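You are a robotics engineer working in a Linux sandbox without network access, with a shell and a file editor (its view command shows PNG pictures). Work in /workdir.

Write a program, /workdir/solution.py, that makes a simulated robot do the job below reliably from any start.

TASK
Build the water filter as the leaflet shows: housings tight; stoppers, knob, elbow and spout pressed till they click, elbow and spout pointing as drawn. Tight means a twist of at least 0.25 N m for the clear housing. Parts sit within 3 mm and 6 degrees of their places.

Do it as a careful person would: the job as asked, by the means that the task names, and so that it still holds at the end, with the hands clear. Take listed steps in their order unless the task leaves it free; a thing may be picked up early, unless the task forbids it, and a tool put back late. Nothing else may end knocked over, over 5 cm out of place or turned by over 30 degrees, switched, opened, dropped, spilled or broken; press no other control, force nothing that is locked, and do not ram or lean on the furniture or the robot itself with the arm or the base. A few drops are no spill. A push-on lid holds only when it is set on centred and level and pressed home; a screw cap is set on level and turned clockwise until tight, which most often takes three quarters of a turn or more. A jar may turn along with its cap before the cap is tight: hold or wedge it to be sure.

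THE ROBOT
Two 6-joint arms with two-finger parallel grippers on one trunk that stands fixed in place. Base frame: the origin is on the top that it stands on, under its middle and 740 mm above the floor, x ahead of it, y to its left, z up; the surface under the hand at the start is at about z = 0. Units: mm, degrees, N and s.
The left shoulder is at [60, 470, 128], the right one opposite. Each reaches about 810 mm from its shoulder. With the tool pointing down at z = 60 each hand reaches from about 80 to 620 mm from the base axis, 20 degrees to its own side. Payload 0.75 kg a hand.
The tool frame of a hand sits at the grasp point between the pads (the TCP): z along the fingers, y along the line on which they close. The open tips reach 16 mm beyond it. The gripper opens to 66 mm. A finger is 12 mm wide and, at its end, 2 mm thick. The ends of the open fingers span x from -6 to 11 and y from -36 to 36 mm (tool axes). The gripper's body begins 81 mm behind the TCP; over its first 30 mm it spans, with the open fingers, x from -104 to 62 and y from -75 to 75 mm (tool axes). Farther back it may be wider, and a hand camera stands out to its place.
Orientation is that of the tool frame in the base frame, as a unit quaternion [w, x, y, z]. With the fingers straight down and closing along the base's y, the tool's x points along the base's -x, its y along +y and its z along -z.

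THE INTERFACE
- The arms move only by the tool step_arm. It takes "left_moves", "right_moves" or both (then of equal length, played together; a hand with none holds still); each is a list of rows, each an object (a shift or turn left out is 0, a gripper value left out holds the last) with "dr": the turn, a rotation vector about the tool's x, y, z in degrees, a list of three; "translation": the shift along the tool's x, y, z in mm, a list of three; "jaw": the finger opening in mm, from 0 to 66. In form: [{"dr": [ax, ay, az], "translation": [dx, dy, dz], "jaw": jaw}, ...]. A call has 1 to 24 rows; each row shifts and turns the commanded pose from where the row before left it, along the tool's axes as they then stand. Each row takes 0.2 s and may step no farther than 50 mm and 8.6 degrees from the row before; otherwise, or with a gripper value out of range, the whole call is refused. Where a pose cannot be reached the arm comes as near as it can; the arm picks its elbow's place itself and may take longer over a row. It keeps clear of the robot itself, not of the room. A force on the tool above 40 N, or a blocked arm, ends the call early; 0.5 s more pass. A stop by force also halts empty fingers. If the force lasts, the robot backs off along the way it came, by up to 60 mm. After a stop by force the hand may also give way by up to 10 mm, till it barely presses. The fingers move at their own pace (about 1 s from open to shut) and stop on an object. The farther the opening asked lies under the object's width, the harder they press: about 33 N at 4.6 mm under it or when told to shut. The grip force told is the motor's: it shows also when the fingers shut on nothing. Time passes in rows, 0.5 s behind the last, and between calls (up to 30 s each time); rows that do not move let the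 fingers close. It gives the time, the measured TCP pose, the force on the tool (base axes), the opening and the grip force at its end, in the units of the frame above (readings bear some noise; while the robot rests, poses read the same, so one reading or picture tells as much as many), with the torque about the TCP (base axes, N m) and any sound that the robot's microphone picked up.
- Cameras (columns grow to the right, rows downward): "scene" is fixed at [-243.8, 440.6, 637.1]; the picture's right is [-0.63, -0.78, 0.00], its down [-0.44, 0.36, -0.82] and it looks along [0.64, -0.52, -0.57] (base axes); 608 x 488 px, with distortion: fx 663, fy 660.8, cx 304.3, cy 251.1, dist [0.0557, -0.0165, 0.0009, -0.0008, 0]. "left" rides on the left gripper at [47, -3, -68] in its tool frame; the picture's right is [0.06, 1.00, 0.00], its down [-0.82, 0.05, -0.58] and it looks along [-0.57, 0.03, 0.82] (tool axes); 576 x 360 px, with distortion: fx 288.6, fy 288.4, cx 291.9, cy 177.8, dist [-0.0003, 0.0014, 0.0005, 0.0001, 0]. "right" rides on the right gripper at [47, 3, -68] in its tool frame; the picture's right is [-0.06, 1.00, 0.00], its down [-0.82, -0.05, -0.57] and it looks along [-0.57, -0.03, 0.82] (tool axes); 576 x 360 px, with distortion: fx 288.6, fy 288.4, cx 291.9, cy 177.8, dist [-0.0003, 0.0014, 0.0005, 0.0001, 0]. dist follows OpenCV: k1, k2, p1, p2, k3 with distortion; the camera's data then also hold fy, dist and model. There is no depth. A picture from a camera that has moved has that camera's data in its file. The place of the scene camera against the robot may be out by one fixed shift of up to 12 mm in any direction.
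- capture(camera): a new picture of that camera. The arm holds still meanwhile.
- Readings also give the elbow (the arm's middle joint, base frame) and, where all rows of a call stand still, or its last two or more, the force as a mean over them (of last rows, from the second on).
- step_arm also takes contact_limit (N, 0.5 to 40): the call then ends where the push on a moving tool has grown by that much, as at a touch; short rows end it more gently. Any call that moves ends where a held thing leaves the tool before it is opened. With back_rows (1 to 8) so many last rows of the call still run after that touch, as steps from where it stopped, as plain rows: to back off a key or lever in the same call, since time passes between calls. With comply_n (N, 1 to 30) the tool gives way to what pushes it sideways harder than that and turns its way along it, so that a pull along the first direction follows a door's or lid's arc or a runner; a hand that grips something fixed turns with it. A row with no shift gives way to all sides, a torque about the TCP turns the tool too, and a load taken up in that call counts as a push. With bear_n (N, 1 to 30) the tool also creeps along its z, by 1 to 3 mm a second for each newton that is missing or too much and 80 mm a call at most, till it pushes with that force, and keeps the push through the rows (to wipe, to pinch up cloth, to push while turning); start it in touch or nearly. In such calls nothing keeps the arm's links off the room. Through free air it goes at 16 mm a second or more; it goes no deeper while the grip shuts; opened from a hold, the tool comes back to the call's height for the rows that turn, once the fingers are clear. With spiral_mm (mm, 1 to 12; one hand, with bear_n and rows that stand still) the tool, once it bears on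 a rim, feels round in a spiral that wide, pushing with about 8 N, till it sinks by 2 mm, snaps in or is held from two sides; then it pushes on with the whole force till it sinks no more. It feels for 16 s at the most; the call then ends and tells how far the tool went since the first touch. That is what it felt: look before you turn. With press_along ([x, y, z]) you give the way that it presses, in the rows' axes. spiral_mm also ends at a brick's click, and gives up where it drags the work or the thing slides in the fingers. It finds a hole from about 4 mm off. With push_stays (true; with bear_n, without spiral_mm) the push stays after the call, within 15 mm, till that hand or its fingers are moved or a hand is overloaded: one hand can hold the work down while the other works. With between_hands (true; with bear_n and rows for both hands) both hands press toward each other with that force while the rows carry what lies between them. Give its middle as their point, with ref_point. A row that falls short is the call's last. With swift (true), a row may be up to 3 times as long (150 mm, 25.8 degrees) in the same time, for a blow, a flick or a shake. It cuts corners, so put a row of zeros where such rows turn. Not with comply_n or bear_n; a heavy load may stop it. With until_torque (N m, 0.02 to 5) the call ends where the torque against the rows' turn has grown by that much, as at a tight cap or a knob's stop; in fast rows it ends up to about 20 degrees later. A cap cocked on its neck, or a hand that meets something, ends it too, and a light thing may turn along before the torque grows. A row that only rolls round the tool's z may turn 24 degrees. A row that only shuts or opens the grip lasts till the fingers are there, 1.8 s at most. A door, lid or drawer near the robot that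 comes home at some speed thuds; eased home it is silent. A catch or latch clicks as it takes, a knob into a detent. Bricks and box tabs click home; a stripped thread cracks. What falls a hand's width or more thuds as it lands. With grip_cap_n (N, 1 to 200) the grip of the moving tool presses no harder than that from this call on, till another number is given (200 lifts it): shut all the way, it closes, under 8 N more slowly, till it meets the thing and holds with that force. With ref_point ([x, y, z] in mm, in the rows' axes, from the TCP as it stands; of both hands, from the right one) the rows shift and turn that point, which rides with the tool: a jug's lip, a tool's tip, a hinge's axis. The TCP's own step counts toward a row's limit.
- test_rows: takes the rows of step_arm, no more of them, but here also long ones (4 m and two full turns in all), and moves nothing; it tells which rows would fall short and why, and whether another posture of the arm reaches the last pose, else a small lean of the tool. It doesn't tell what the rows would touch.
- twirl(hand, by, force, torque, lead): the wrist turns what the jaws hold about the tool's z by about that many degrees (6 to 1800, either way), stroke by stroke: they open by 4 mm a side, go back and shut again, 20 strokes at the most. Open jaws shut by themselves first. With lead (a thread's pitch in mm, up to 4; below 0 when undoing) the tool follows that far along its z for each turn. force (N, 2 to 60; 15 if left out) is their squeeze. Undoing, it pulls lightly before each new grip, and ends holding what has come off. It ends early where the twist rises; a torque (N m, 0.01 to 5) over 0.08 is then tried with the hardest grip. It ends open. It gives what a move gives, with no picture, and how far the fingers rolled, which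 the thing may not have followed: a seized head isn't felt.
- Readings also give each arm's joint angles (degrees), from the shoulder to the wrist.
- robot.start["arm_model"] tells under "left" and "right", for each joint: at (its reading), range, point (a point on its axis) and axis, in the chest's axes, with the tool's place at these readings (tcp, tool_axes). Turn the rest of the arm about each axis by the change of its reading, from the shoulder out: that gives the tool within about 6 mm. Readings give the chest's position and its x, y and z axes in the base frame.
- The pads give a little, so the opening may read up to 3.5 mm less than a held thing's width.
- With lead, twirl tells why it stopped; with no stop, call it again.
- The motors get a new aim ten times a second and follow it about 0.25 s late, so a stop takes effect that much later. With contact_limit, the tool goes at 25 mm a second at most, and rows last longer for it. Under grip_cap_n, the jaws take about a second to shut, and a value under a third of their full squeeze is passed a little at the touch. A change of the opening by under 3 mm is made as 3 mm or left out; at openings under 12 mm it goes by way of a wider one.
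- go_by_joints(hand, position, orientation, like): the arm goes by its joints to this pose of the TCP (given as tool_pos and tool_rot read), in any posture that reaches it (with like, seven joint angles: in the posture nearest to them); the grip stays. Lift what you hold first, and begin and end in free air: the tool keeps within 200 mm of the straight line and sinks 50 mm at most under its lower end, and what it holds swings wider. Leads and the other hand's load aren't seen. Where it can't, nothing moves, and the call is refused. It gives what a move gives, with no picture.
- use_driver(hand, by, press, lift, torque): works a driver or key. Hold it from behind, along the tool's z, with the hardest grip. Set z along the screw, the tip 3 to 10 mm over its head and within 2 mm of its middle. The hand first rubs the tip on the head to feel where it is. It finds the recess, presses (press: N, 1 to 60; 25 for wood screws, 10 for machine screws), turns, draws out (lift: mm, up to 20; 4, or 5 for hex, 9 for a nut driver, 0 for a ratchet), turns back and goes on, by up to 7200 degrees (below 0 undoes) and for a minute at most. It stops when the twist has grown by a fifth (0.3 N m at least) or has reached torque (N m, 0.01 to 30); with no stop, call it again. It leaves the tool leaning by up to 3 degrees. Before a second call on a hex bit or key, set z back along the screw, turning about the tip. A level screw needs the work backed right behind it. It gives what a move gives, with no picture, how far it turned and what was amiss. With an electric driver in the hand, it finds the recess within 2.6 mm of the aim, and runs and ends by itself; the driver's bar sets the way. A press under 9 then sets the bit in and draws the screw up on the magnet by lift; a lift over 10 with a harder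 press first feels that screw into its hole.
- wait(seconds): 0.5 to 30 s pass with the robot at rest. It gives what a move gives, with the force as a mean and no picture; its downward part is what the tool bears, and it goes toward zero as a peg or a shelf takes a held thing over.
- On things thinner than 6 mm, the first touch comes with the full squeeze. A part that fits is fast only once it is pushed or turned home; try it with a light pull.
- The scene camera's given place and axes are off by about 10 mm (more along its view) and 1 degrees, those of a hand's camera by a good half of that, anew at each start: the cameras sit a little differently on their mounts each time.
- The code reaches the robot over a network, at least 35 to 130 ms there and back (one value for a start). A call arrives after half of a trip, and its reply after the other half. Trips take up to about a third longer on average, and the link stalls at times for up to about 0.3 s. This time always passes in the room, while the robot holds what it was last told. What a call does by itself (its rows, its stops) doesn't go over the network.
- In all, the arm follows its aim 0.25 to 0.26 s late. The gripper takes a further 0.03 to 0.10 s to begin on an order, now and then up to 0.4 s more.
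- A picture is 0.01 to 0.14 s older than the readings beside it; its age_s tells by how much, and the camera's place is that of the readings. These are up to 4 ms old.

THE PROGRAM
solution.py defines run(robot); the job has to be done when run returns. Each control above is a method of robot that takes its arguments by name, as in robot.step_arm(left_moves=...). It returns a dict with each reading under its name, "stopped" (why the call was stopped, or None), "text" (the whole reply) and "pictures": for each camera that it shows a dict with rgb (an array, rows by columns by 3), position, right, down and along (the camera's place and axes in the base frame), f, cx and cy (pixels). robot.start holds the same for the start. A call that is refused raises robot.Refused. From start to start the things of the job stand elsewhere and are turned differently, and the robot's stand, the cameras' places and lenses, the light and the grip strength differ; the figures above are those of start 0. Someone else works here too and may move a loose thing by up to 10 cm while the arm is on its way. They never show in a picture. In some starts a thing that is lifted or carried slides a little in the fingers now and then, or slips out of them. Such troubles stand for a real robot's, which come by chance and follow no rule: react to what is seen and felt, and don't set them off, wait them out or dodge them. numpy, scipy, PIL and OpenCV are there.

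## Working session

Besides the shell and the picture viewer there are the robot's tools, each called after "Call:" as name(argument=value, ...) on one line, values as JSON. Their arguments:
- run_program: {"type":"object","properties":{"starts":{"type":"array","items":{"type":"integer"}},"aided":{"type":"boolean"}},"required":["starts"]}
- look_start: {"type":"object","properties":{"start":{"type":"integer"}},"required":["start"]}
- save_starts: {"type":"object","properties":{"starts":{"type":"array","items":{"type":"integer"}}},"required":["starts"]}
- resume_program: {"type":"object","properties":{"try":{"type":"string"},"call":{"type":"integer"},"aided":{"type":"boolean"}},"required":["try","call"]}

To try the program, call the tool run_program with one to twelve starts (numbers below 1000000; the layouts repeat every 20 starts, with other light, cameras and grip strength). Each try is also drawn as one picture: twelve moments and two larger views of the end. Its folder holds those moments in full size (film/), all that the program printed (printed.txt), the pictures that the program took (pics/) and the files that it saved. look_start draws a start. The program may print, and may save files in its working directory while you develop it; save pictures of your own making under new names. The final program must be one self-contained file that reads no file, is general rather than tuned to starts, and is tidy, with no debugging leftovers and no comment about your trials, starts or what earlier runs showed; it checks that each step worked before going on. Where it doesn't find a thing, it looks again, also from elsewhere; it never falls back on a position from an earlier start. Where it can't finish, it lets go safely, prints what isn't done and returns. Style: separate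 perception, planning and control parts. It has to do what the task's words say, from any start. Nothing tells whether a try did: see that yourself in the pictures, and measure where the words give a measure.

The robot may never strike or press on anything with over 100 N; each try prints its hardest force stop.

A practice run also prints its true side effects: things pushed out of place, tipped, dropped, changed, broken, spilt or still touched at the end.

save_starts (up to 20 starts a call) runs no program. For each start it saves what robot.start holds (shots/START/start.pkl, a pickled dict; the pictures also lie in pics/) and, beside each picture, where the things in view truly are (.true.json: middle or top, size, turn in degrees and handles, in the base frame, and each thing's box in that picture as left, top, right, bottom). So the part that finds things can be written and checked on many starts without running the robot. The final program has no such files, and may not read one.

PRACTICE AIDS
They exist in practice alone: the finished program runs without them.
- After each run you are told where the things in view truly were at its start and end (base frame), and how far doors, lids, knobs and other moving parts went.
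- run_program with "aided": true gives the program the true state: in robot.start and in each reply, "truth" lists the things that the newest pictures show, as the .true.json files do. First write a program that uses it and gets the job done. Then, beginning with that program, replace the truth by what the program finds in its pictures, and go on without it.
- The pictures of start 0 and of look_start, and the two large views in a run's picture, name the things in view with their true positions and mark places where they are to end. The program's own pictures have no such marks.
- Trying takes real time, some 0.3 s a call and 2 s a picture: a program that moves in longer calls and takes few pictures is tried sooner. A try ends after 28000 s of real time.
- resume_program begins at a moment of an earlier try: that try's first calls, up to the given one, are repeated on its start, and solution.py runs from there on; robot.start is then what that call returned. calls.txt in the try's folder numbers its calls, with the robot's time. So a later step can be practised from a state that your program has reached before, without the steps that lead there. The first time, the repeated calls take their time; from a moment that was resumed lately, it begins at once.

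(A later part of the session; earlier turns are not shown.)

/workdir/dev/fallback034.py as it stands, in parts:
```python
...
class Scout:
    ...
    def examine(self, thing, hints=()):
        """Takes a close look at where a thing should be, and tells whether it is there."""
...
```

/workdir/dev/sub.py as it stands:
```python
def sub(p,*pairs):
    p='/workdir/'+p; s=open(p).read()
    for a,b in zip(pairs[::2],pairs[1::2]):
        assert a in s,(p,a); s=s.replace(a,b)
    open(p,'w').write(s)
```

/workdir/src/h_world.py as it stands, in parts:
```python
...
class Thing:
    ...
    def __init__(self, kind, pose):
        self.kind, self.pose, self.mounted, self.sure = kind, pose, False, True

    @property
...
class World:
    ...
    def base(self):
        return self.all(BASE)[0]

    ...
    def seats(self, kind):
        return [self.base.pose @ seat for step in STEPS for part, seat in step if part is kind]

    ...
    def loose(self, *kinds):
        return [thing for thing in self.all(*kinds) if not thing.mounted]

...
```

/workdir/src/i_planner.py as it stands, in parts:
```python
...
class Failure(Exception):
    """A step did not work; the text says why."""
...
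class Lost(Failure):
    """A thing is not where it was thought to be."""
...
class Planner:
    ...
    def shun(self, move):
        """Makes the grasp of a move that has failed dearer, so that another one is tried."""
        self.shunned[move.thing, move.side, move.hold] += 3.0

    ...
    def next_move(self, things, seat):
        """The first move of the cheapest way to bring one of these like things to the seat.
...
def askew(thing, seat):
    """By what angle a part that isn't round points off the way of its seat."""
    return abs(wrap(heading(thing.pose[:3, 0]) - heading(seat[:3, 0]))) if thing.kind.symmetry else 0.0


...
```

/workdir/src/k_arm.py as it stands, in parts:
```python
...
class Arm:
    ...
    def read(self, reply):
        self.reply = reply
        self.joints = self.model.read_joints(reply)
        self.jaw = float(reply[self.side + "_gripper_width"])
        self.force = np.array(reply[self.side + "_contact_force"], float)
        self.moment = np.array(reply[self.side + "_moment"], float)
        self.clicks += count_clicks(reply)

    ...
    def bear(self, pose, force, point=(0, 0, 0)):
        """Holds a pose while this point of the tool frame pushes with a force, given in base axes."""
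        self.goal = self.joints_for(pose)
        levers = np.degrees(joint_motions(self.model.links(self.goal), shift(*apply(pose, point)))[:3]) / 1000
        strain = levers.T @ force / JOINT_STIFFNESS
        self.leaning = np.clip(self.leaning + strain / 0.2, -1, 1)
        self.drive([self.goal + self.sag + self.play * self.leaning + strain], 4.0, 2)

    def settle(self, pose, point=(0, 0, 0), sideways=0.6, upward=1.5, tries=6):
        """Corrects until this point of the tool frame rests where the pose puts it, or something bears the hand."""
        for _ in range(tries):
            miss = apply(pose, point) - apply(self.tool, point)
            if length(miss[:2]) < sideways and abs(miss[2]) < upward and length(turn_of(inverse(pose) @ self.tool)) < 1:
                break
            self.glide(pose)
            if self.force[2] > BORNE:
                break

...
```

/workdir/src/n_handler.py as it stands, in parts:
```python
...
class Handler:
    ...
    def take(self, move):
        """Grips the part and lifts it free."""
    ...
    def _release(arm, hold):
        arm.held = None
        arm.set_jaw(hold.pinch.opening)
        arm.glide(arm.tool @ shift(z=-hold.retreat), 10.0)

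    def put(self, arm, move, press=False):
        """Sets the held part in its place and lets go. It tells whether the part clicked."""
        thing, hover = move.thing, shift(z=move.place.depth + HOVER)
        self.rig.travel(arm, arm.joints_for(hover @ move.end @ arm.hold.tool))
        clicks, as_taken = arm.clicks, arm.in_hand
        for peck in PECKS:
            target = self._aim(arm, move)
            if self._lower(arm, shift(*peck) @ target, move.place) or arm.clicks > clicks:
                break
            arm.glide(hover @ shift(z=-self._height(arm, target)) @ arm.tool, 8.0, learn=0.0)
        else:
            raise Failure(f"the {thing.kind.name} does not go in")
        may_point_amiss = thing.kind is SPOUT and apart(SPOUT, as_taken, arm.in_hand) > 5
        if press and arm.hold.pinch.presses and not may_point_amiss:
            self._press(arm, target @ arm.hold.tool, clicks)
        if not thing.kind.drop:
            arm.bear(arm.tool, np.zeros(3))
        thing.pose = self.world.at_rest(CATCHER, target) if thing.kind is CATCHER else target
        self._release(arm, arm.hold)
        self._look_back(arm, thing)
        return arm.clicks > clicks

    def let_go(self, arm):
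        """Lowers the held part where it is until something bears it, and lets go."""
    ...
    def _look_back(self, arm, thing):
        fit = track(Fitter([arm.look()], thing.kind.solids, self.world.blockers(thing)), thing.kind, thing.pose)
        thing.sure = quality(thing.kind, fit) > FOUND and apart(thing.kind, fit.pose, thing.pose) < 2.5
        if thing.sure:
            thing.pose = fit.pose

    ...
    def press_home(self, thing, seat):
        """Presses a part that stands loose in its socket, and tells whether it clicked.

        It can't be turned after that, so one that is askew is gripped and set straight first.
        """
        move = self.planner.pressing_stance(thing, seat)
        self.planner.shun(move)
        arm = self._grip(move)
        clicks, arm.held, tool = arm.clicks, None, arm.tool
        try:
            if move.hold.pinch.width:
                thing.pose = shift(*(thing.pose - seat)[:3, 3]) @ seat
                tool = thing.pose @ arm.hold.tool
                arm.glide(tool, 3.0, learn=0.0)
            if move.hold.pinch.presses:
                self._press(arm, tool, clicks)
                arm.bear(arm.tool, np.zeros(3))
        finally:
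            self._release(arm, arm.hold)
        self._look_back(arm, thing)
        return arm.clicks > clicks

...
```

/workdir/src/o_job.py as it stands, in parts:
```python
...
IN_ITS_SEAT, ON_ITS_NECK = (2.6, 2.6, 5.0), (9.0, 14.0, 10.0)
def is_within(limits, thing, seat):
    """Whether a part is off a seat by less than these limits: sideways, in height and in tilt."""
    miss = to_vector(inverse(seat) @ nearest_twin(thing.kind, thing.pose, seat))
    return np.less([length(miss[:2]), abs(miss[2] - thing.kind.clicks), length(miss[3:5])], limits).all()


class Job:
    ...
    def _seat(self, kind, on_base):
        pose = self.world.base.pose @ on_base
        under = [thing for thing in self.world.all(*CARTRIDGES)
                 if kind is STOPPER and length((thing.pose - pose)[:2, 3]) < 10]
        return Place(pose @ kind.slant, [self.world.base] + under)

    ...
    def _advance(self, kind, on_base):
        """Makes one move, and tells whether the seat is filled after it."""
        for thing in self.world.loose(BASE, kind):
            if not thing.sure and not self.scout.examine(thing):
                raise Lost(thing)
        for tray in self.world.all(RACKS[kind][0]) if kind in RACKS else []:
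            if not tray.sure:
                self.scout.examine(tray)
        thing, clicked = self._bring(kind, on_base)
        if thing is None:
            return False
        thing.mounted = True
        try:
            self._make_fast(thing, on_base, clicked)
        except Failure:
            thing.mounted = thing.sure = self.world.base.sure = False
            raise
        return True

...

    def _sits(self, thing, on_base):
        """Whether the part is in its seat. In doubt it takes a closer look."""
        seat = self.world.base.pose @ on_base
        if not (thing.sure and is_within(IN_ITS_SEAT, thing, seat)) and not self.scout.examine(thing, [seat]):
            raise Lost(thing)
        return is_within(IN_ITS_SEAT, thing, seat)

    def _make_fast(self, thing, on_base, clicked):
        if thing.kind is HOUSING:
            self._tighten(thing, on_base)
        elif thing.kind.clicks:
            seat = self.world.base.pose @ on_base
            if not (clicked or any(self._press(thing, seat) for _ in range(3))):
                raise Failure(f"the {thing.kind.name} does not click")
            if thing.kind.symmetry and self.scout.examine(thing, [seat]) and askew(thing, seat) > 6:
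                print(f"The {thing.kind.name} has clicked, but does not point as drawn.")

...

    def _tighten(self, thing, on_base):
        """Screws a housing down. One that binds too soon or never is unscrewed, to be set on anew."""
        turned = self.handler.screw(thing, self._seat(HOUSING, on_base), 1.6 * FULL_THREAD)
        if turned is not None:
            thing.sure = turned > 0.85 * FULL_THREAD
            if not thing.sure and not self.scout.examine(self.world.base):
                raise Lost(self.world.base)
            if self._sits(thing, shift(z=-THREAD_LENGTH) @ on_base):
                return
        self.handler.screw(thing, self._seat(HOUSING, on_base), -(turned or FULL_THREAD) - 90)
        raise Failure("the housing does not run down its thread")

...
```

```bash
cd /workdir && python3 - <<'E'
exec(open('/workdir/dev/sub.py').read())
sub('src/h_world.py','''        self.kind, self.pose, self.mounted, self.sure = kind, pose, False, True
''','''        self.kind, self.pose = kind, pose
        self.mounted, self.clicked, self.sure = False, False, True
''')
sub('src/n_handler.py','''        """Sets the held part in its place and lets go. It tells whether the part clicked."""''','''        """Sets the held part in its place, presses it if asked and if the grasp allows, and lets go."""''',
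'''        if not thing.kind.drop:
            arm.bear(arm.tool, np.zeros(3))
''','''        thing.clicked = press and arm.clicks > clicks
        if not thing.kind.drop:
            arm.ease()
''','''        self._release(arm, arm.hold)
        self._look_back(arm, thing)
        return arm.clicks > clicks

    def let_go''','''        self._release(arm, arm.hold)
        self._look_back(arm, thing)

    def let_go''','''        """Presses a part that stands loose in its socket, and tells whether it clicked.

        It can't be turned after that, so one that is askew is gripped and set straight first.
''','''        """Presses a part that stands loose in its socket.

        It can't be turned once it has clicked, so one that is askew is gripped and set straight first.
''','''                arm.bear(arm.tool, np.zeros(3))
        finally:
            self._release(arm, arm.hold)
        self._look_back(arm, thing)
        return arm.clicks > clicks
''','''                arm.ease()
        finally:
            thing.clicked = arm.clicks > clicks
            self._release(arm, arm.hold)
        self._look_back(arm, thing)
''')
sub('src/k_arm.py','''    def settle(self''','''    def ease(self):
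        """Stops pushing, and stays where the hand is."""
        with contextlib.suppress(Stopped, NoWay):
            self.bear(self.tool, np.zeros(3))

    def settle(self''')
s=open('/workdir/src/o_job.py').read()
a=s.index('        thing, clicked = self._bring'); b=s.index('    def _sits(self')
c=s.index('    def _make_fast'); d=s.index('    def _tighten')
sub('src/o_job.py',s[a:b],'''        thing = self._bring(kind, on_base)
        if thing is None:
            return False
        thing.mounted = True
        try:
            if kind is HOUSING:
                self._tighten(thing, on_base)
            elif kind.clicks:
                self._click(thing, self.world.base.pose @ on_base)
        except Failure:
            thing.mounted = thing.sure = self.world.base.sure = False
            raise
        return True

    def _bring(self, kind, on_base):
        """Moves a part to the seat or nearer to it. It gives the part that is in the seat, if any."""
        limits = ON_ITS_NECK if kind is HOUSING else IN_ITS_SEAT
        things, seat = self.world.loose(kind), self._seat(kind, on_base)
        for thing in [thing for thing in things if thing.clicked == kind.clicks]:
            if thing.clicked or is_within(limits, thing, self.world.base.pose @ on_base):
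                return thing
            if any(is_within(limits, thing, other) for other in self.world.seats(kind)) and len(things) > 1:
                things.remove(thing)
        move = self.planner.next_move(things, seat)
        final = move.place is seat
        try:
            self.handler.put(self.handler.take(move), move, press=final and kind.clicks)
        except Failure as failure:
            if not isinstance(failure, Lost):
                self.planner.shun(move)
            raise
        return move.thing if final and (move.thing.clicked or self._sits(move.thing, on_base)) else None

''',s[c:d],'''    def _click(self, thing, seat):
        """Presses a part until it has clicked. Which way it points is looked at before and after."""
        for _ in range(3):
            if not thing.clicked:
                if thing.kind.symmetry and not self.scout.examine(thing, [seat]):
                    raise Lost(thing)
                self.handler.press_home(thing, seat)
        if not thing.clicked:
            raise Failure(f"the {thing.kind.name} does not click")
        if thing.kind.symmetry and self.scout.examine(thing, [seat]) and askew(thing, seat) > 6:
            print(f"The {thing.kind.name} has clicked, but does not point as drawn.")

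''')
E
python3 -c "exec(open('/workdir/dev/env.py').read())"
```

```text
(no output)
```

Call:
run_program(starts=[20,21,23,28,29,37], aided=true)

```text
start 20: the program ran to its end; ended at 590 s after 312 calls; force stops 0; side effects: none; picture: runs/036_start20/film.png
truly, at the start (base frame, mm): filter base middle [365.0, -134.0, 33.0], turned 110.0 degrees; seal ring middle [316.0, 274.0, 14.0], turned -90.0 degrees; sediment cartridge middle [493.0, 106.0, 49.0], turned -90.0 degrees; seal ring middle [316.0, 190.0, 14.0], turned -90.0 degrees; carbon cartridge middle [493.0, 274.0, 49.0], turned -90.0 degrees; seal ring middle [316.0, 106.0, 14.0], turned -90.0 degrees; ceramic cartridge middle [493.0, 190.0, 49.0], turned -90.0 degrees; drip catcher middle [354.0, -493.0, 14.0], turned -111.0 degrees; green stopper middle [413.0, 274.0, 13.0], turned -90.0 degrees; clear housing middle [496.0, -366.0, 72.0], turned -90.0 degrees; green stopper middle [379.0, 174.0, 13.0], turned -43.0 degrees; clear housing middle [496.0, -450.0, 72.0], turned -90.0 degrees; green stopper middle [402.0, 233.0, 13.0], turned 163.0 degrees; clear housing middle [496.0, -534.0, 72.0], turned -90.0 degrees; inlet elbow middle [383.0, -362.0, 12.0], turned 178.0 degrees; valve knob middle [313.0, -375.0, 13.0], turned -90.0 degrees
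truly, at the end (base frame, mm): filter base middle [365.0, -134.0, 33.0], turned 110.0 degrees; seal ring middle [316.0, 274.0, 14.0], turned -90.0 degrees; sediment cartridge middle [493.0, 106.0, 49.0], turned -90.0 degrees; seal ring middle [316.0, 190.0, 14.0], turned -90.0 degrees; carbon cartridge middle [493.0, 274.0, 49.0], turned -90.0 degrees; seal ring middle [316.0, 106.0, 14.0], turned -90.0 degrees; ceramic cartridge middle [493.0, 190.0, 49.0], turned -90.0 degrees; drip catcher middle [356.0, -492.0, 14.0], turned -111.0 degrees; green stopper middle [413.0, 274.0, 13.0], turned -90.0 degrees; clear housing middle [498.0, -366.0, 72.0], turned -90.0 degrees; green stopper middle [379.0, 174.0, 13.0], turned -43.0 degrees; clear housing middle [498.0, -450.0, 72.0], turned -90.0 degrees; green stopper middle [402.0, 233.0, 13.0], turned 163.0 degrees; clear housing middle [498.0, -534.0, 72.0], turned -90.0 degrees; inlet elbow middle [449.0, -238.0, 52.0], turned 109.0 degrees; valve knob middle [315.0, -374.0, 13.0], turned -90.0 degrees

start 21: the program ran to its end; ended at 460 s after 257 calls; force stops 0; side effects: none; picture: runs/036_start21/film.png
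truly, at the start (base frame, mm): filter base middle [268.0, -112.0, 33.0], turned 153.0 degrees; seal ring middle [259.0, 275.0, 14.0], turned -90.0 degrees; sediment cartridge middle [435.0, 106.0, 49.0], turned -90.0 degrees; seal ring middle [258.0, 191.0, 14.0], turned -90.0 degrees; carbon cartridge middle [436.0, 274.0, 49.0], turned -90.0 degrees; seal ring middle [258.0, 107.0, 14.0], turned -90.0 degrees; ceramic cartridge middle [435.0, 190.0, 49.0], turned -90.0 degrees; drip catcher middle [258.0, -471.0, 14.0], turned -170.0 degrees; green stopper middle [356.0, 275.0, 13.0], turned -90.0 degrees; clear housing middle [443.0, -363.0, 72.0], turned -90.0 degrees; green stopper middle [375.0, 224.0, 13.0], turned 143.0 degrees; clear housing middle [443.0, -447.0, 72.0], turned -90.0 degrees; green stopper middle [341.0, 146.0, 13.0], turned 38.0 degrees; clear housing middle [442.0, -531.0, 72.0], turned -90.0 degrees; inlet elbow middle [379.0, -332.0, 14.0], turned -55.0 degrees; valve knob middle [294.0, -377.0, 13.0], turned -105.0 degrees
truly, at the end (base frame, mm): filter base middle [268.0, -112.0, 33.0], turned 153.0 degrees; seal ring middle [259.0, 275.0, 14.0], turned -90.0 degrees; sediment cartridge middle [435.0, 106.0, 49.0], turned -90.0 degrees; seal ring middle [258.0, 191.0, 14.0], turned -90.0 degrees; carbon cartridge middle [436.0, 274.0, 49.0], turned -90.0 degrees; seal ring middle [258.0, 107.0, 14.0], turned -90.0 degrees; ceramic cartridge middle [435.0, 190.0, 49.0], turned -90.0 degrees; drip catcher middle [258.0, -472.0, 14.0], turned -170.0 degrees; green stopper middle [356.0, 275.0, 13.0], turned -90.0 degrees; clear housing middle [443.0, -364.0, 72.0], turned -90.0 degrees; green stopper middle [375.0, 224.0, 13.0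], turned 143.0 degrees; clear housing middle [443.0, -448.0, 72.0], turned -90.0 degrees; green stopper middle [341.0, 146.0, 13.0], turned 38.0 degrees; clear housing middle [442.0, -532.0, 72.0], turned -90.0 degrees; inlet elbow middle [401.0, -129.0, 52.0], turned 153.0 degrees; valve knob middle [294.0, -377.0, 13.0], turned -105.0 degrees

start 23: the program ran to its end; ended at 1860 s after 894 calls; force stops 1, the hardest at 40 N; side effects: none; picture: runs/036_start23/film.png
truly, at the start (base frame, mm): filter base middle [353.0, -5.0, 33.0], turned 169.0 degrees; seal ring middle [309.0, 391.0, 14.0], turned -90.0 degrees; sediment cartridge middle [485.0, 222.0, 49.0], turned -90.0 degrees; seal ring middle [309.0, 307.0, 14.0], turned -90.0 degrees; carbon cartridge middle [486.0, 390.0, 49.0], turned -90.0 degrees; seal ring middle [308.0, 223.0, 14.0], turned -90.0 degrees; ceramic cartridge middle [486.0, 306.0, 49.0], turned -90.0 degrees; drip catcher middle [323.0, -356.0, 14.0], turned 152.0 degrees; green stopper middle [406.0, 390.0, 13.0], turned -90.0 degrees; clear housing middle [493.0, -261.0, 72.0], turned -90.0 degrees; green stopper middle [415.0, 151.0, 9.0], turned -179.0 degrees; clear housing middle [494.0, -345.0, 72.0], turned -90.0 degrees; green stopper middle [384.0, 334.0, 13.0], turned 139.0 degrees; clear housing middle [494.0, -429.0, 72.0], turned -90.0 degrees; inlet elbow middle [415.0, -293.0, 12.0], turned -52.0 degrees; valve knob middle [352.0, -278.0, 13.0], turned 77.0 degrees
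truly, at the end (base frame, mm): filter base middle [332.0, 484.0, 44.0], turned -177.0 degrees; seal ring middle [302.0, 390.0, 10.0], turned -92.0 degrees; sediment cartridge middle [541.0, 218.0, 25.0], turned 111.0 degrees; seal ring middle [291.0, 340.0, 10.0], turned -91.0 degrees; carbon cartridge middle [515.0, 368.0, 49.0], turned -47.0 degrees; seal ring middle [304.0, 236.0, 14.0], turned -91.0 degrees; ceramic cartridge middle [513.0, 332.0, 49.0], turned -111.0 degrees; drip catcher middle [322.0, -357.0, 14.0], turned 152.0 degrees; clear housing middle [492.0, -261.0, 72.0], turned -89.0 degrees; green stopper middle [428.0, 167.0, 9.0], turned 140.0 degrees; clear housing middle [493.0, -345.0, 72.0], turned -89.0 degrees; green stopper middle [338.0, 350.0, 13.0], turned 123.0 degrees; clear housing middle [494.0, -429.0, 72.0], turned -89.0 degrees; inlet elbow middle [456.0, 536.0, 57.0], turned -177.0 degrees; spout middle [253.0, 536.0, 113.0], turned -176.0 degrees; parts tray middle [395.0, -346.0, 12.0], turned -89.0 degrees
Stopped: the spout is not where it was. Not mounted: spout.

start 28: the program ran to its end; ended at 542 s after 277 calls; force stops 0; side effects: none; picture: runs/036_start28/film.png
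truly, at the start (base frame, mm): filter base middle [320.0, -92.0, 33.0], turned 96.0 degrees; seal ring middle [316.0, 324.0, 14.0], turned -90.0 degrees; sediment cartridge middle [493.0, 156.0, 49.0], turned -90.0 degrees; seal ring middle [316.0, 240.0, 14.0], turned -90.0 degrees; carbon cartridge middle [493.0, 324.0, 49.0], turned -90.0 degrees; seal ring middle [316.0, 156.0, 14.0], turned -90.0 degrees; ceramic cartridge middle [493.0, 240.0, 49.0], turned -90.0 degrees; drip catcher middle [321.0, -421.0, 14.0], turned 69.0 degrees; green stopper middle [413.0, 324.0, 13.0], turned -90.0 degrees; clear housing middle [496.0, -316.0, 72.0], turned -90.0 degrees; green stopper middle [429.0, 273.0, 13.0], turned -175.0 degrees; clear housing middle [496.0, -400.0, 72.0], turned -90.0 degrees; green stopper middle [414.0, 119.0, 13.0], turned 113.0 degrees; clear housing middle [496.0, -484.0, 72.0], turned -90.0 degrees; inlet elbow middle [419.0, -305.0, 12.0], turned 77.0 degrees; valve knob middle [374.0, -305.0, 13.0], turned 161.0 degrees
truly, at the end (base frame, mm): filter base middle [319.0, -92.0, 33.0], turned 95.0 degrees; seal ring middle [316.0, 324.0, 14.0], turned -90.0 degrees; sediment cartridge middle [493.0, 156.0, 49.0], turned -90.0 degrees; seal ring middle [316.0, 240.0, 14.0], turned -90.0 degrees; carbon cartridge middle [493.0, 324.0, 49.0], turned -90.0 degrees; seal ring middle [316.0, 156.0, 14.0], turned -90.0 degrees; ceramic cartridge middle [493.0, 240.0, 49.0], turned -90.0 degrees; drip catcher middle [321.0, -421.0, 14.0], turned 69.0 degrees; green stopper middle [413.0, 324.0, 13.0], turned -90.0 degrees; clear housing middle [162.0, 102.0, 68.0], turned 45.0 degrees; green stopper middle [429.0, 273.0, 13.0], turned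 -175.0 degrees; clear housing middle [496.0, -400.0, 72.0], turned -90.0 degrees; green stopper middle [414.0, 119.0, 13.0], turned 113.0 degrees; clear housing middle [496.0, -484.0, 72.0], turned -90.0 degrees; inlet elbow middle [375.0, -214.0, 52.0], turned 95.0 degrees; valve knob middle [374.0, -305.0, 13.0], turned 161.0 degrees

start 29: the program ran to its end; ended at 496 s after 274 calls; force stops 0; side effects: none; picture: runs/036_start29/film.png
truly, at the start (base frame, mm): filter base middle [326.0, -167.0, 33.0], turned -157.0 degrees; seal ring middle [316.0, 274.0, 14.0], turned -90.0 degrees; sediment cartridge middle [493.0, 106.0, 49.0], turned -90.0 degrees; seal ring middle [316.0, 190.0, 14.0], turned -90.0 degrees; carbon cartridge middle [493.0, 274.0, 49.0], turned -90.0 degrees; seal ring middle [316.0, 106.0, 14.0], turned -90.0 degrees; ceramic cartridge middle [493.0, 190.0, 49.0], turned -90.0 degrees; drip catcher middle [306.0, -509.0, 14.0], turned -130.0 degrees; green stopper middle [413.0, 274.0, 13.0], turned -90.0 degrees; clear housing middle [483.0, -360.0, 72.0], turned -88.0 degrees; green stopper middle [388.0, 72.0, 13.0], turned 80.0 degrees; clear housing middle [485.0, -444.0, 72.0], turned -88.0 degrees; green stopper middle [353.0, 42.0, 9.0], turned -103.0 degrees; clear housing middle [488.0, -528.0, 72.0], turned -88.0 degrees; inlet elbow middle [317.0, -423.0, 12.0], turned 150.0 degrees; valve knob middle [412.0, -365.0, 13.0], turned -83.0 degrees
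truly, at the end (base frame, mm): filter base middle [326.0, -168.0, 33.0], turned -157.0 degrees; seal ring middle [316.0, 274.0, 14.0], turned -90.0 degrees; sediment cartridge middle [493.0, 106.0, 49.0], turned -90.0 degrees; seal ring middle [316.0, 190.0, 14.0], turned -90.0 degrees; carbon cartridge middle [493.0, 274.0, 49.0], turned -90.0 degrees; seal ring middle [316.0, 106.0, 14.0], turned -90.0 degrees; ceramic cartridge middle [493.0, 190.0, 49.0], turned -90.0 degrees; drip catcher middle [303.0, -509.0, 14.0], turned -130.0 degrees; green stopper middle [413.0, 274.0, 13.0], turned -90.0 degrees; clear housing middle [480.0, -359.0, 72.0], turned -88.0 degrees; green stopper middle [388.0, 72.0, 13.0], turned 80.0 degrees; clear housing middle [482.0, -443.0, 72.0], turned -88.0 degrees; green stopper middle [353.0, 42.0, 9.0], turned -103.0 degrees; clear housing middle [485.0, -527.0, 72.0], turned -88.0 degrees; inlet elbow middle [424.0, -77.0, 52.0], turned -157.0 degrees; valve knob middle [409.0, -364.0, 13.0], turned -83.0 degrees

start 37: the program ran to its end; ended at 541 s after 302 calls; force stops 0; side effects: none; picture: runs/036_start37/film.png
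truly, at the start (base frame, mm): filter base middle [272.0, -12.0, 33.0], turned 0.0 degrees; seal ring middle [262.0, 371.0, 14.0], turned -92.0 degrees; sediment cartridge middle [433.0, 196.0, 49.0], turned -92.0 degrees; seal ring middle [259.0, 287.0, 14.0], turned -92.0 degrees; carbon cartridge middle [439.0, 364.0, 49.0], turned -92.0 degrees; seal ring middle [256.0, 203.0, 14.0], turned -92.0 degrees; ceramic cartridge middle [436.0, 280.0, 49.0], turned -92.0 degrees; drip catcher middle [292.0, -350.0, 14.0], turned 111.0 degrees; green stopper middle [359.0, 367.0, 13.0], turned -92.0 degrees; clear housing middle [446.0, -266.0, 72.0], turned -90.0 degrees; green stopper middle [383.0, 221.0, 13.0], turned -90.0 degrees; clear housing middle [446.0, -350.0, 72.0], turned -90.0 degrees; green stopper middle [326.0, 219.0, 13.0], turned -72.0 degrees; clear housing middle [446.0, -434.0, 72.0], turned -90.0 degrees; inlet elbow middle [386.0, -246.0, 12.0], turned -120.0 degrees; valve knob middle [264.0, -239.0, 13.0], turned 42.0 degrees
truly, at the end (base frame, mm): filter base middle [271.0, -13.0, 33.0], turned 1.0 degrees; seal ring middle [262.0, 371.0, 14.0], turned -92.0 degrees; sediment cartridge middle [433.0, 196.0, 49.0], turned -92.0 degrees; seal ring middle [259.0, 287.0, 14.0], turned -92.0 degrees; carbon cartridge middle [439.0, 364.0, 49.0], turned -92.0 degrees; seal ring middle [256.0, 203.0, 14.0], turned -92.0 degrees; ceramic cartridge middle [436.0, 280.0, 49.0], turned -92.0 degrees; drip catcher middle [291.0, -351.0, 14.0], turned 111.0 degrees; green stopper middle [359.0, 367.0, 13.0], turned -92.0 degrees; clear housing middle [448.0, -264.0, 72.0], turned -91.0 degrees; green stopper middle [383.0, 221.0, 13.0], turned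 -90.0 degrees; clear housing middle [445.0, -350.0, 72.0], turned -90.0 degrees; green stopper middle [326.0, 219.0, 13.0], turned -72.0 degrees; clear housing middle [446.0, -434.0, 72.0], turned -90.0 degrees; inlet elbow middle [145.0, -58.0, 52.0], turned 2.0 degrees; valve knob middle [263.0, -241.0, 13.0], turned 42.0 degrees
```

```bash
cd /workdir; for r in 20 21 28 29 37; do echo == $r; grep "ASKEW\|STANCE\|POKE\|FAILURE\|Error\|END\|BLOCKED" runs/036_start$r/log.txt | cut -c1-150;  grep EXAMINE runs/036_start$r/log.txt | tail -2; done; echo == 23; grep -v "bear\|  find" runs/036_start23/log.txt | sed -n '/MOVE spout/,$p' | cut -c1-170 | head -60
```

```text
== 20
[86] FAILURE Lost('the elbow is not where it was') []
[152] ASKEW 0
[185] STANCE elbow [ 448.3 -240.3   53.1] y115 t2 askew 6.03 right w35 lean-10 cost0.6
[200] POKE None
[217] ASKEW 9
[258] ASKEW 9
[281] STANCE spout [385.3 -49.7 107.2] y116 t3 askew 6.94 left w9 lean20 cost0.3
[297] POKE None
[312] END 590s cpu 147s views 78
[304] EXAMINE True spout [378.9 -48.2 108.4] y110 t0 
[311] EXAMINE True base [ 364.7 -135.6   33.4] y-70 t0 TRUE [ 365. -134.   33.] y110.0 t0
== 21
[124] ASKEW -9
[152] STANCE elbow [ 405.8 -129.6   52.6] y145 t1 askew 8.45 right w35 lean-10 cost0.7
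[168] POKE None
[187] ASKEW 9
[221] STANCE spout [229.5 -35.  108.8] y160 t3 askew 6.69 left w9 lean10 cost0.2
[242] POKE None
[257] END 460s cpu 111s views 57
[249] EXAMINE True spout [224.3 -37.9 108.9] y155 t0 
[256] EXAMINE True base [ 273.  -111.1   33.5] y-26 t0 TRUE [ 268. -112.   33.] y153.0 t0
== 28
[154] ASKEW 9
[180] STANCE elbow [ 377.  -217.6   51.3] y105 t0 askew 10.0 right w18 lean-10 cost0.5
[196] POKE None
[214] ASKEW 9
[243] STANCE spout [366.1 -17.1 107.7] y105 t3 askew 10.29 left w9 lean20 cost0.3
[261] POKE None
[277] END 542s cpu 146s views 58
[268] EXAMINE True spout [355.8 -15.5 108.1] y92 t0 
[275] EXAMINE True base [322.  -94.8  33.5] y-85 t0 TRUE [319. -92.  33.] y95.0 t0
== 29
[104] ASKEW -9
[108] FAILURE NoWay('the elbow has shifted too far in the fingers') ['_bring', '_askew_put', 'put', '_aim']
[144] ASKEW 0
[174] STANCE elbow [424.3 -76.3  52.8] y-157 t1 askew 0.02 right w0 lean-10 cost0.2
[188] POKE None
[209] ASKEW 9
[244] STANCE spout [ 237.7 -148.4  108.9] y-149 t3 askew 8.28 right w9 lean10 cost0.2
[258] POKE None
[274] END 496s cpu 114s views 61
[266] EXAMINE True spout [ 237.6 -155.9  109.7] y-154 t0 
[273] EXAMINE True base [ 325.3 -166.6   33.5] y23 t0 TRUE [ 326. -168.   33.] y-157.0 t0
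== 37
[129] ASKEW -9
[129] FAILURE NoWay('the right arm cannot reach the pose') ['_bring', '_askew_put', 'put', 'joints_for']
[168] ASKEW -9
[200] STANCE elbow [142.4 -56.1  52.8] y-10 t0 askew 9.85 right w35 lean20 cost0.7
[221] POKE None
[242] ASKEW -9
[268] STANCE spout [341.4 -51.2 108. ] y-4 t4 askew 4.17 right w9 lean10 cost0.2
[284] POKE None
[302] END 541s cpu 114s views 60
[293] EXAMINE True spout [345.2 -57.3 110. ] y3 t0 
[301] EXAMINE True base [268.7 -12.5  33.5] y-179 t0 TRUE [271. -13.  33.] y1.0 t0
== 23
[240] MOVE spout [ 407.8 -392.2   77.2] y-90 t4 right w9 lean30 cost8.7 -> [246.   59.6  34.3] d16.0,16.0 432s
[245]   track v46 q1.12 n416 [0.1 0.5 0.5] [-0.1 -0.1 -1.5]
[249]   grip jaw 8.4 33.0 off [-0.5  0.2 -1.8] TRUE [ 409. -393.   81.] y-89.0 t1
[250] ASKEW -9
[254]   inhand v47 q1.10 n322 [ 1.  -0.2 -1.1] [-0.5 -1.6 -0.6]
[254]   socket 0.87 n192 [ 0.6  0.5 -0.1] [ 0.  -0.1  0.6]
[267]   lower ok [-0.3 -1.2  1.1] f [ -2.7 -16.8   1.8]
[271]   track v48 q1.01 n375 [ 2.4 -1.1  0.5] [-1.   0.3  0.9]
[271]   put spout [286.   45.8 108.2] y160 t0 UNSURE TRUE [289.  51. 109.] y168.0 t4
[280] EXAMINE True spout [289.5  49.  108.5] y167 t4 TRUE [289.  51. 109.] y168.0 t4
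[288] EXAMINE True spout [289.9  49.6 107.3] y167 t3 TRUE [289.  51. 109.] y168.0 t4
[288] STANCE spout [289.9  49.6 107.3] y167 t3 askew 2.14 left w9 lean10 cost0.1
[292]   track v55 q1.25 n314 [-0.1 -0.8 -0. ] [-0.2  0.  -0. ]
[296] << heard: snap
[296]   grip jaw 8.4 33.2 off [ 0.5  0.1 -1.2] TRUE [287.  53. 110.] y171.0 t0
[308]   track v56 q1.08 n351 [ 0.8 -0.3 -0.5] [-0.6 -0.3  0.4]
[308]   put spout [286.8  51.4 109.4] y170 t1 sure TRUE [287.  53. 110.] y171.0 t0
[308] POKE None
[316] EXAMINE True spout [287.1  51.5 108.9] y170 t0 TRUE [287.  53. 110.] y171.0 t0
[316] STANCE spout [287.1  51.5 108.9] y170 t0 askew 1.12 left w9 lean20 cost0.2
[320]   track v60 q1.22 n363 [ 0.6 -0.3 -0.2] [-0.1 -0.2 -0.2]
[324]   grip jaw 8.4 33.2 off [ 0.2  0.1 -2. ] TRUE [287.  53. 110.] y171.0 t0
[338]   track v61 q1.27 n333 [-0.2 -0.7 -0.7] [-0.2 -0.4  0.9]
[338]   put spout [287.   50.5 108.1] y170 t0 sure TRUE [286.  53. 110.] y171.0 t0
[338] POKE None
[346] EXAMINE True spout [287.1  51.5 108.7] y170 t0 TRUE [286.  53. 110.] y171.0 t0
[346] STANCE spout [287.1  51.5 108.7] y170 t0 askew 1.0 left w9 lean20 cost0.3
[350]   track v65 q1.22 n394 [ 0.1 -0.3  0.1] [-0.  -0.2  0.1]
[354]   grip jaw 8.4 33.0 off [-0.7  0.1 -2.1] TRUE [286.  53. 110.] y171.0 t0
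[368]   track v66 q1.23 n395 [-0.   0.2 -0.5] [-0.2 -0.2  1.4]
[368]   put spout [287.1  51.8 108.3] y171 t0 sure TRUE [286.  53. 110.] y170.0 t0
[368] POKE None
[368] FAILURE Failure('the spout does not click') ['_click']
[376] EXAMINE True base [352.7  -6.5  33.5] y-11 t0 TRUE [353.  -5.  33.] y169.0 t0
[384] EXAMINE True spout [287.2  52.3 108.3] y170 t0 
[391] EXAMINE True right tray [ 394.8 -348.2    6.6] y-179 t0 
[391] MOVE spout [287.2  52.3 108.3] y170 t0 left w9 lean20 cost6.8 -> [245.1  59.   34.2] d16.0,16.0 703s
[396]   track v76 q1.24 n494 [ 0.3 -1.  -0. ] [-0.4 -0.4 -0.1]
[402]   grip jaw 8.4 33.3 off [-0.8  0.2 -2.5] TRUE [286.  53. 110.] y170.0 t0
[403] ASKEW 9
[405]   inhand v77 q1.15 n339 [ 0.5 -0.2 -1. ] [-0.3 -0.4 -0.5]
[405]   socket 0.39 n179 [4.1 7.8 0.1] [ 0.   0.  -1.1]
[405] FAILURE Lost('the base is not where it was') ['_bring', '_askew_put', 'put', '_aim', '_find_seat']
[405] SEARCH base [352.7  -6.5  33.5] y-11 t0 TRUE [347.  -1.  44.] y169.0 t4
[406] << stopped in row 4 (left hand): the force on the tool passed its limit at 40 N (the readings are from after the stop); the commanded pose is now the measured one
[421]   inhand v78 q1.08 n303 [ 2.4 -2.6 -3.2] [-2.9 -1.9  0.3]
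[421]   lower BLOCKED [ 3.3  0.8 43.6] f [-1.9  3.  -6.6]
[431] EXAMINE True base [372.4  18.5  33.5] y-24 t0 TRUE [372.  20.  33.] y157.0 t0
[439] EXAMINE True spout [321.   90.  108.4] y158 t0 
[446] EXAMINE True right tray [ 395.1 -347.8    6.6] y-179 t0 
[446] MOVE spout [321.   90.  108.4] y158 t0 left w9 lean20 cost6.8 -> [281.8 106.   34.2] d16.0,16.0 797s
[451]   track v88 q1.21 n479 [ 0.1 -0.6  0.4] [-0.3 -0.2 -0.1]
[457]   grip jaw 8.4 32.7 off [-1.2  0.  -1.8] TRUE [320.  91. 110.] y158.0 t0
[458] ASKEW 0
[460]   inhand v89 q1.08 n337 [-0.6  0.3  0.1] [ 0.2  0.4 -0.2]
[460]   socket 0.39 n209 [2.4 7.3 0. ] [ 0.   0.  -0.9]
[460] FAILURE Lost('the base is not where it was') ['_bring', '_askew_put', 'put', '_aim', '_find_seat']
[460] SEARCH base [372.4  18.5  33.5] y-24 t0 TRUE [367.  26.  42.] y156.0 t3
[461] << stopped in row 8 (left hand): the held thing left the tool; the commanded pose is now the measured one
[461] SEARCH spout [420.3 295.5  73. ] y178 t2 TRUE [382. 265. 126.] y121.0 t1
```

```bash
cd /workdir && awk -F'[][]' '($2>=45 && $2<=112) || ($2>=205 && $2<=260)' runs/036_start20/log.txt | grep -v bear | cut -c1-190
```

```text
[48]   find v19 r210 housing ['1.06  [ 493.9 -367.4   72.1] y180 t0', '1.04  [ 493.6 -537.    72. ] y180 t0', '0.99  [ 493.4 -452.2   72.1] y180 t0']
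[48]   find v19 r210 drip catcher ['1.16  [ 351.5 -494.7   14.1] y-111 t0']
[48]   find v19 r210 knob ['0.92  [ 311.3 -376.2   12.8] y180 t0']
[48]   find v19 r210 spout ['1.07  [ 407.1 -496.3   77.3] y-91 t3']
[48]   find v19 r210 elbow ['0.97  [ 382.7 -363.8   13. ] y177 t90']
[54]   find v22 r30 elbow ['1.01  [ 382.5 -364.7   13. ] y177 t90']
[54] EXAMINE True elbow [ 382.5 -364.7   13. ] y177 t90 TRUE [ 383. -362.   12.] y178.0 t90
[54] MOVE elbow [ 382.5 -364.7   13. ] y177 t90 right w35 lean-80 cost30.1 -> [ 228.  -149.1    9. ] d0.0,0.0 159s
[58]   track v23 q1.22 n179 [-0.2 -0.1 -0.3] [3.7 2.7 0.6]
[63]   grip jaw 33.8 33.0 off [-0.  -0.1  2.2] TRUE [ 382. -362.   12.] y178.0 t90
[68]   inhand v24 q0.99 n182 [-0.  -0.1 -0.1] [0.2 0.  0.2]
[73]   lower ok [-0.3 -1.  -1.3] f [ 1.   0.2 14.9]
[77]   track v25 q1.10 n190 [-0.2 -0.3 -2.9] [-2.9  2.4 -0.6]
[77]   put elbow [ 210. -140.    9.] y-90 t90 UNSURE TRUE [ 211. -139.    8.] y-90.0 t90
[86]   find v28 r30 elbow []
[86] EXAMINE False elbow [ 210. -140.    9.] y-90 t90 TRUE [ 146. -142.    8.] y-91.0 t90
[86] FAILURE Lost('the elbow is not where it was') []
[86] SEARCH elbow [ 210. -140.    9.] y-90 t90 TRUE [ 146. -142.    8.] y-91.0 t90
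[93]   find v31 r200.0 elbow ['0.80  [ 145.  -141.6    4.8] y-94 t91']
[99]   find v34 r30 elbow ['0.78  [ 145.4 -142.5    5. ] y-92 t86']
[99] EXAMINE True elbow [ 145.4 -142.5    5. ] y-92 t86 TRUE [ 146. -142.    8.] y-91.0 t90
[107]   find v37 r30 right tray ['1.18  [ 395.5 -452.4    4.9] y180 t1']
[107] EXAMINE True right tray [ 395.5 -452.4    4.9] y180 t1 
[107] MOVE elbow [ 145.4 -142.5    5. ] y-92 t86 right w35 lean-50 cost22.3 -> [ 390.9 -382.4    2.7] d4.0,16.0 253s
[111]   track v38 q1.19 n166 [0.3 0.  1.5] [-2.9 -2.9  1.1]
[207]   find v57 r30 elbow ['1.13  [ 447.7 -240.8   51. ] y109 t0']
[207] EXAMINE True elbow [ 447.7 -240.8   51. ] y109 t0 TRUE [ 449. -238.   52.] y109.0 t0
[207] MOVE spout [ 407.2 -496.3   78.7] y-90 t4 right w9 lean-10 cost13.2 -> [366.7 -10.   34.3] d16.0,16.0 402s
[211]   track v58 q1.35 n259 [2. 1. 0.] [ 0.5  0.1 -0.5]
[216]   grip jaw 8.4 32.8 off [ 1.1 -0.4  1.9] 
[217] ASKEW 9
[221]   inhand v59 q1.34 n214 [-0.3  0.4  0.1] [ 0.  -0.4 -5.3]
[221]   socket 0.70 n192 [ 0.6  0.4 -0.3] [-0. -0.  0.]
[234]   lower ok [ 0.1 -1.9  0.5] f [ 6.7  9.3 13.9]
[238]   track v60 q1.36 n247 [-4.2  0.6  0.3] [-0.2  1.2 -2.4]
[238]   put spout [387.2 -46.7 108. ] y118 t0 UNSURE 
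[246]   find v63 r30 spout ['1.03  [385.4 -49.2 104.9] y116 t4']
[246] EXAMINE True spout [385.4 -49.2 104.9] y116 t4 
[246] MOVE spout [385.4 -49.2 104.9] y116 t4 left w9 lean20 cost6.9 -> [367.3  -9.7  34.3] d20.0,16.0 461s
[250]   track v64 q1.27 n316 [3.8 0.1 0.3] [ 0.7 -1.9 -0.2]
[257]   grip jaw 8.4 32.6 off [-2.4  0.1 -3.5] 
[258] ASKEW 9
```

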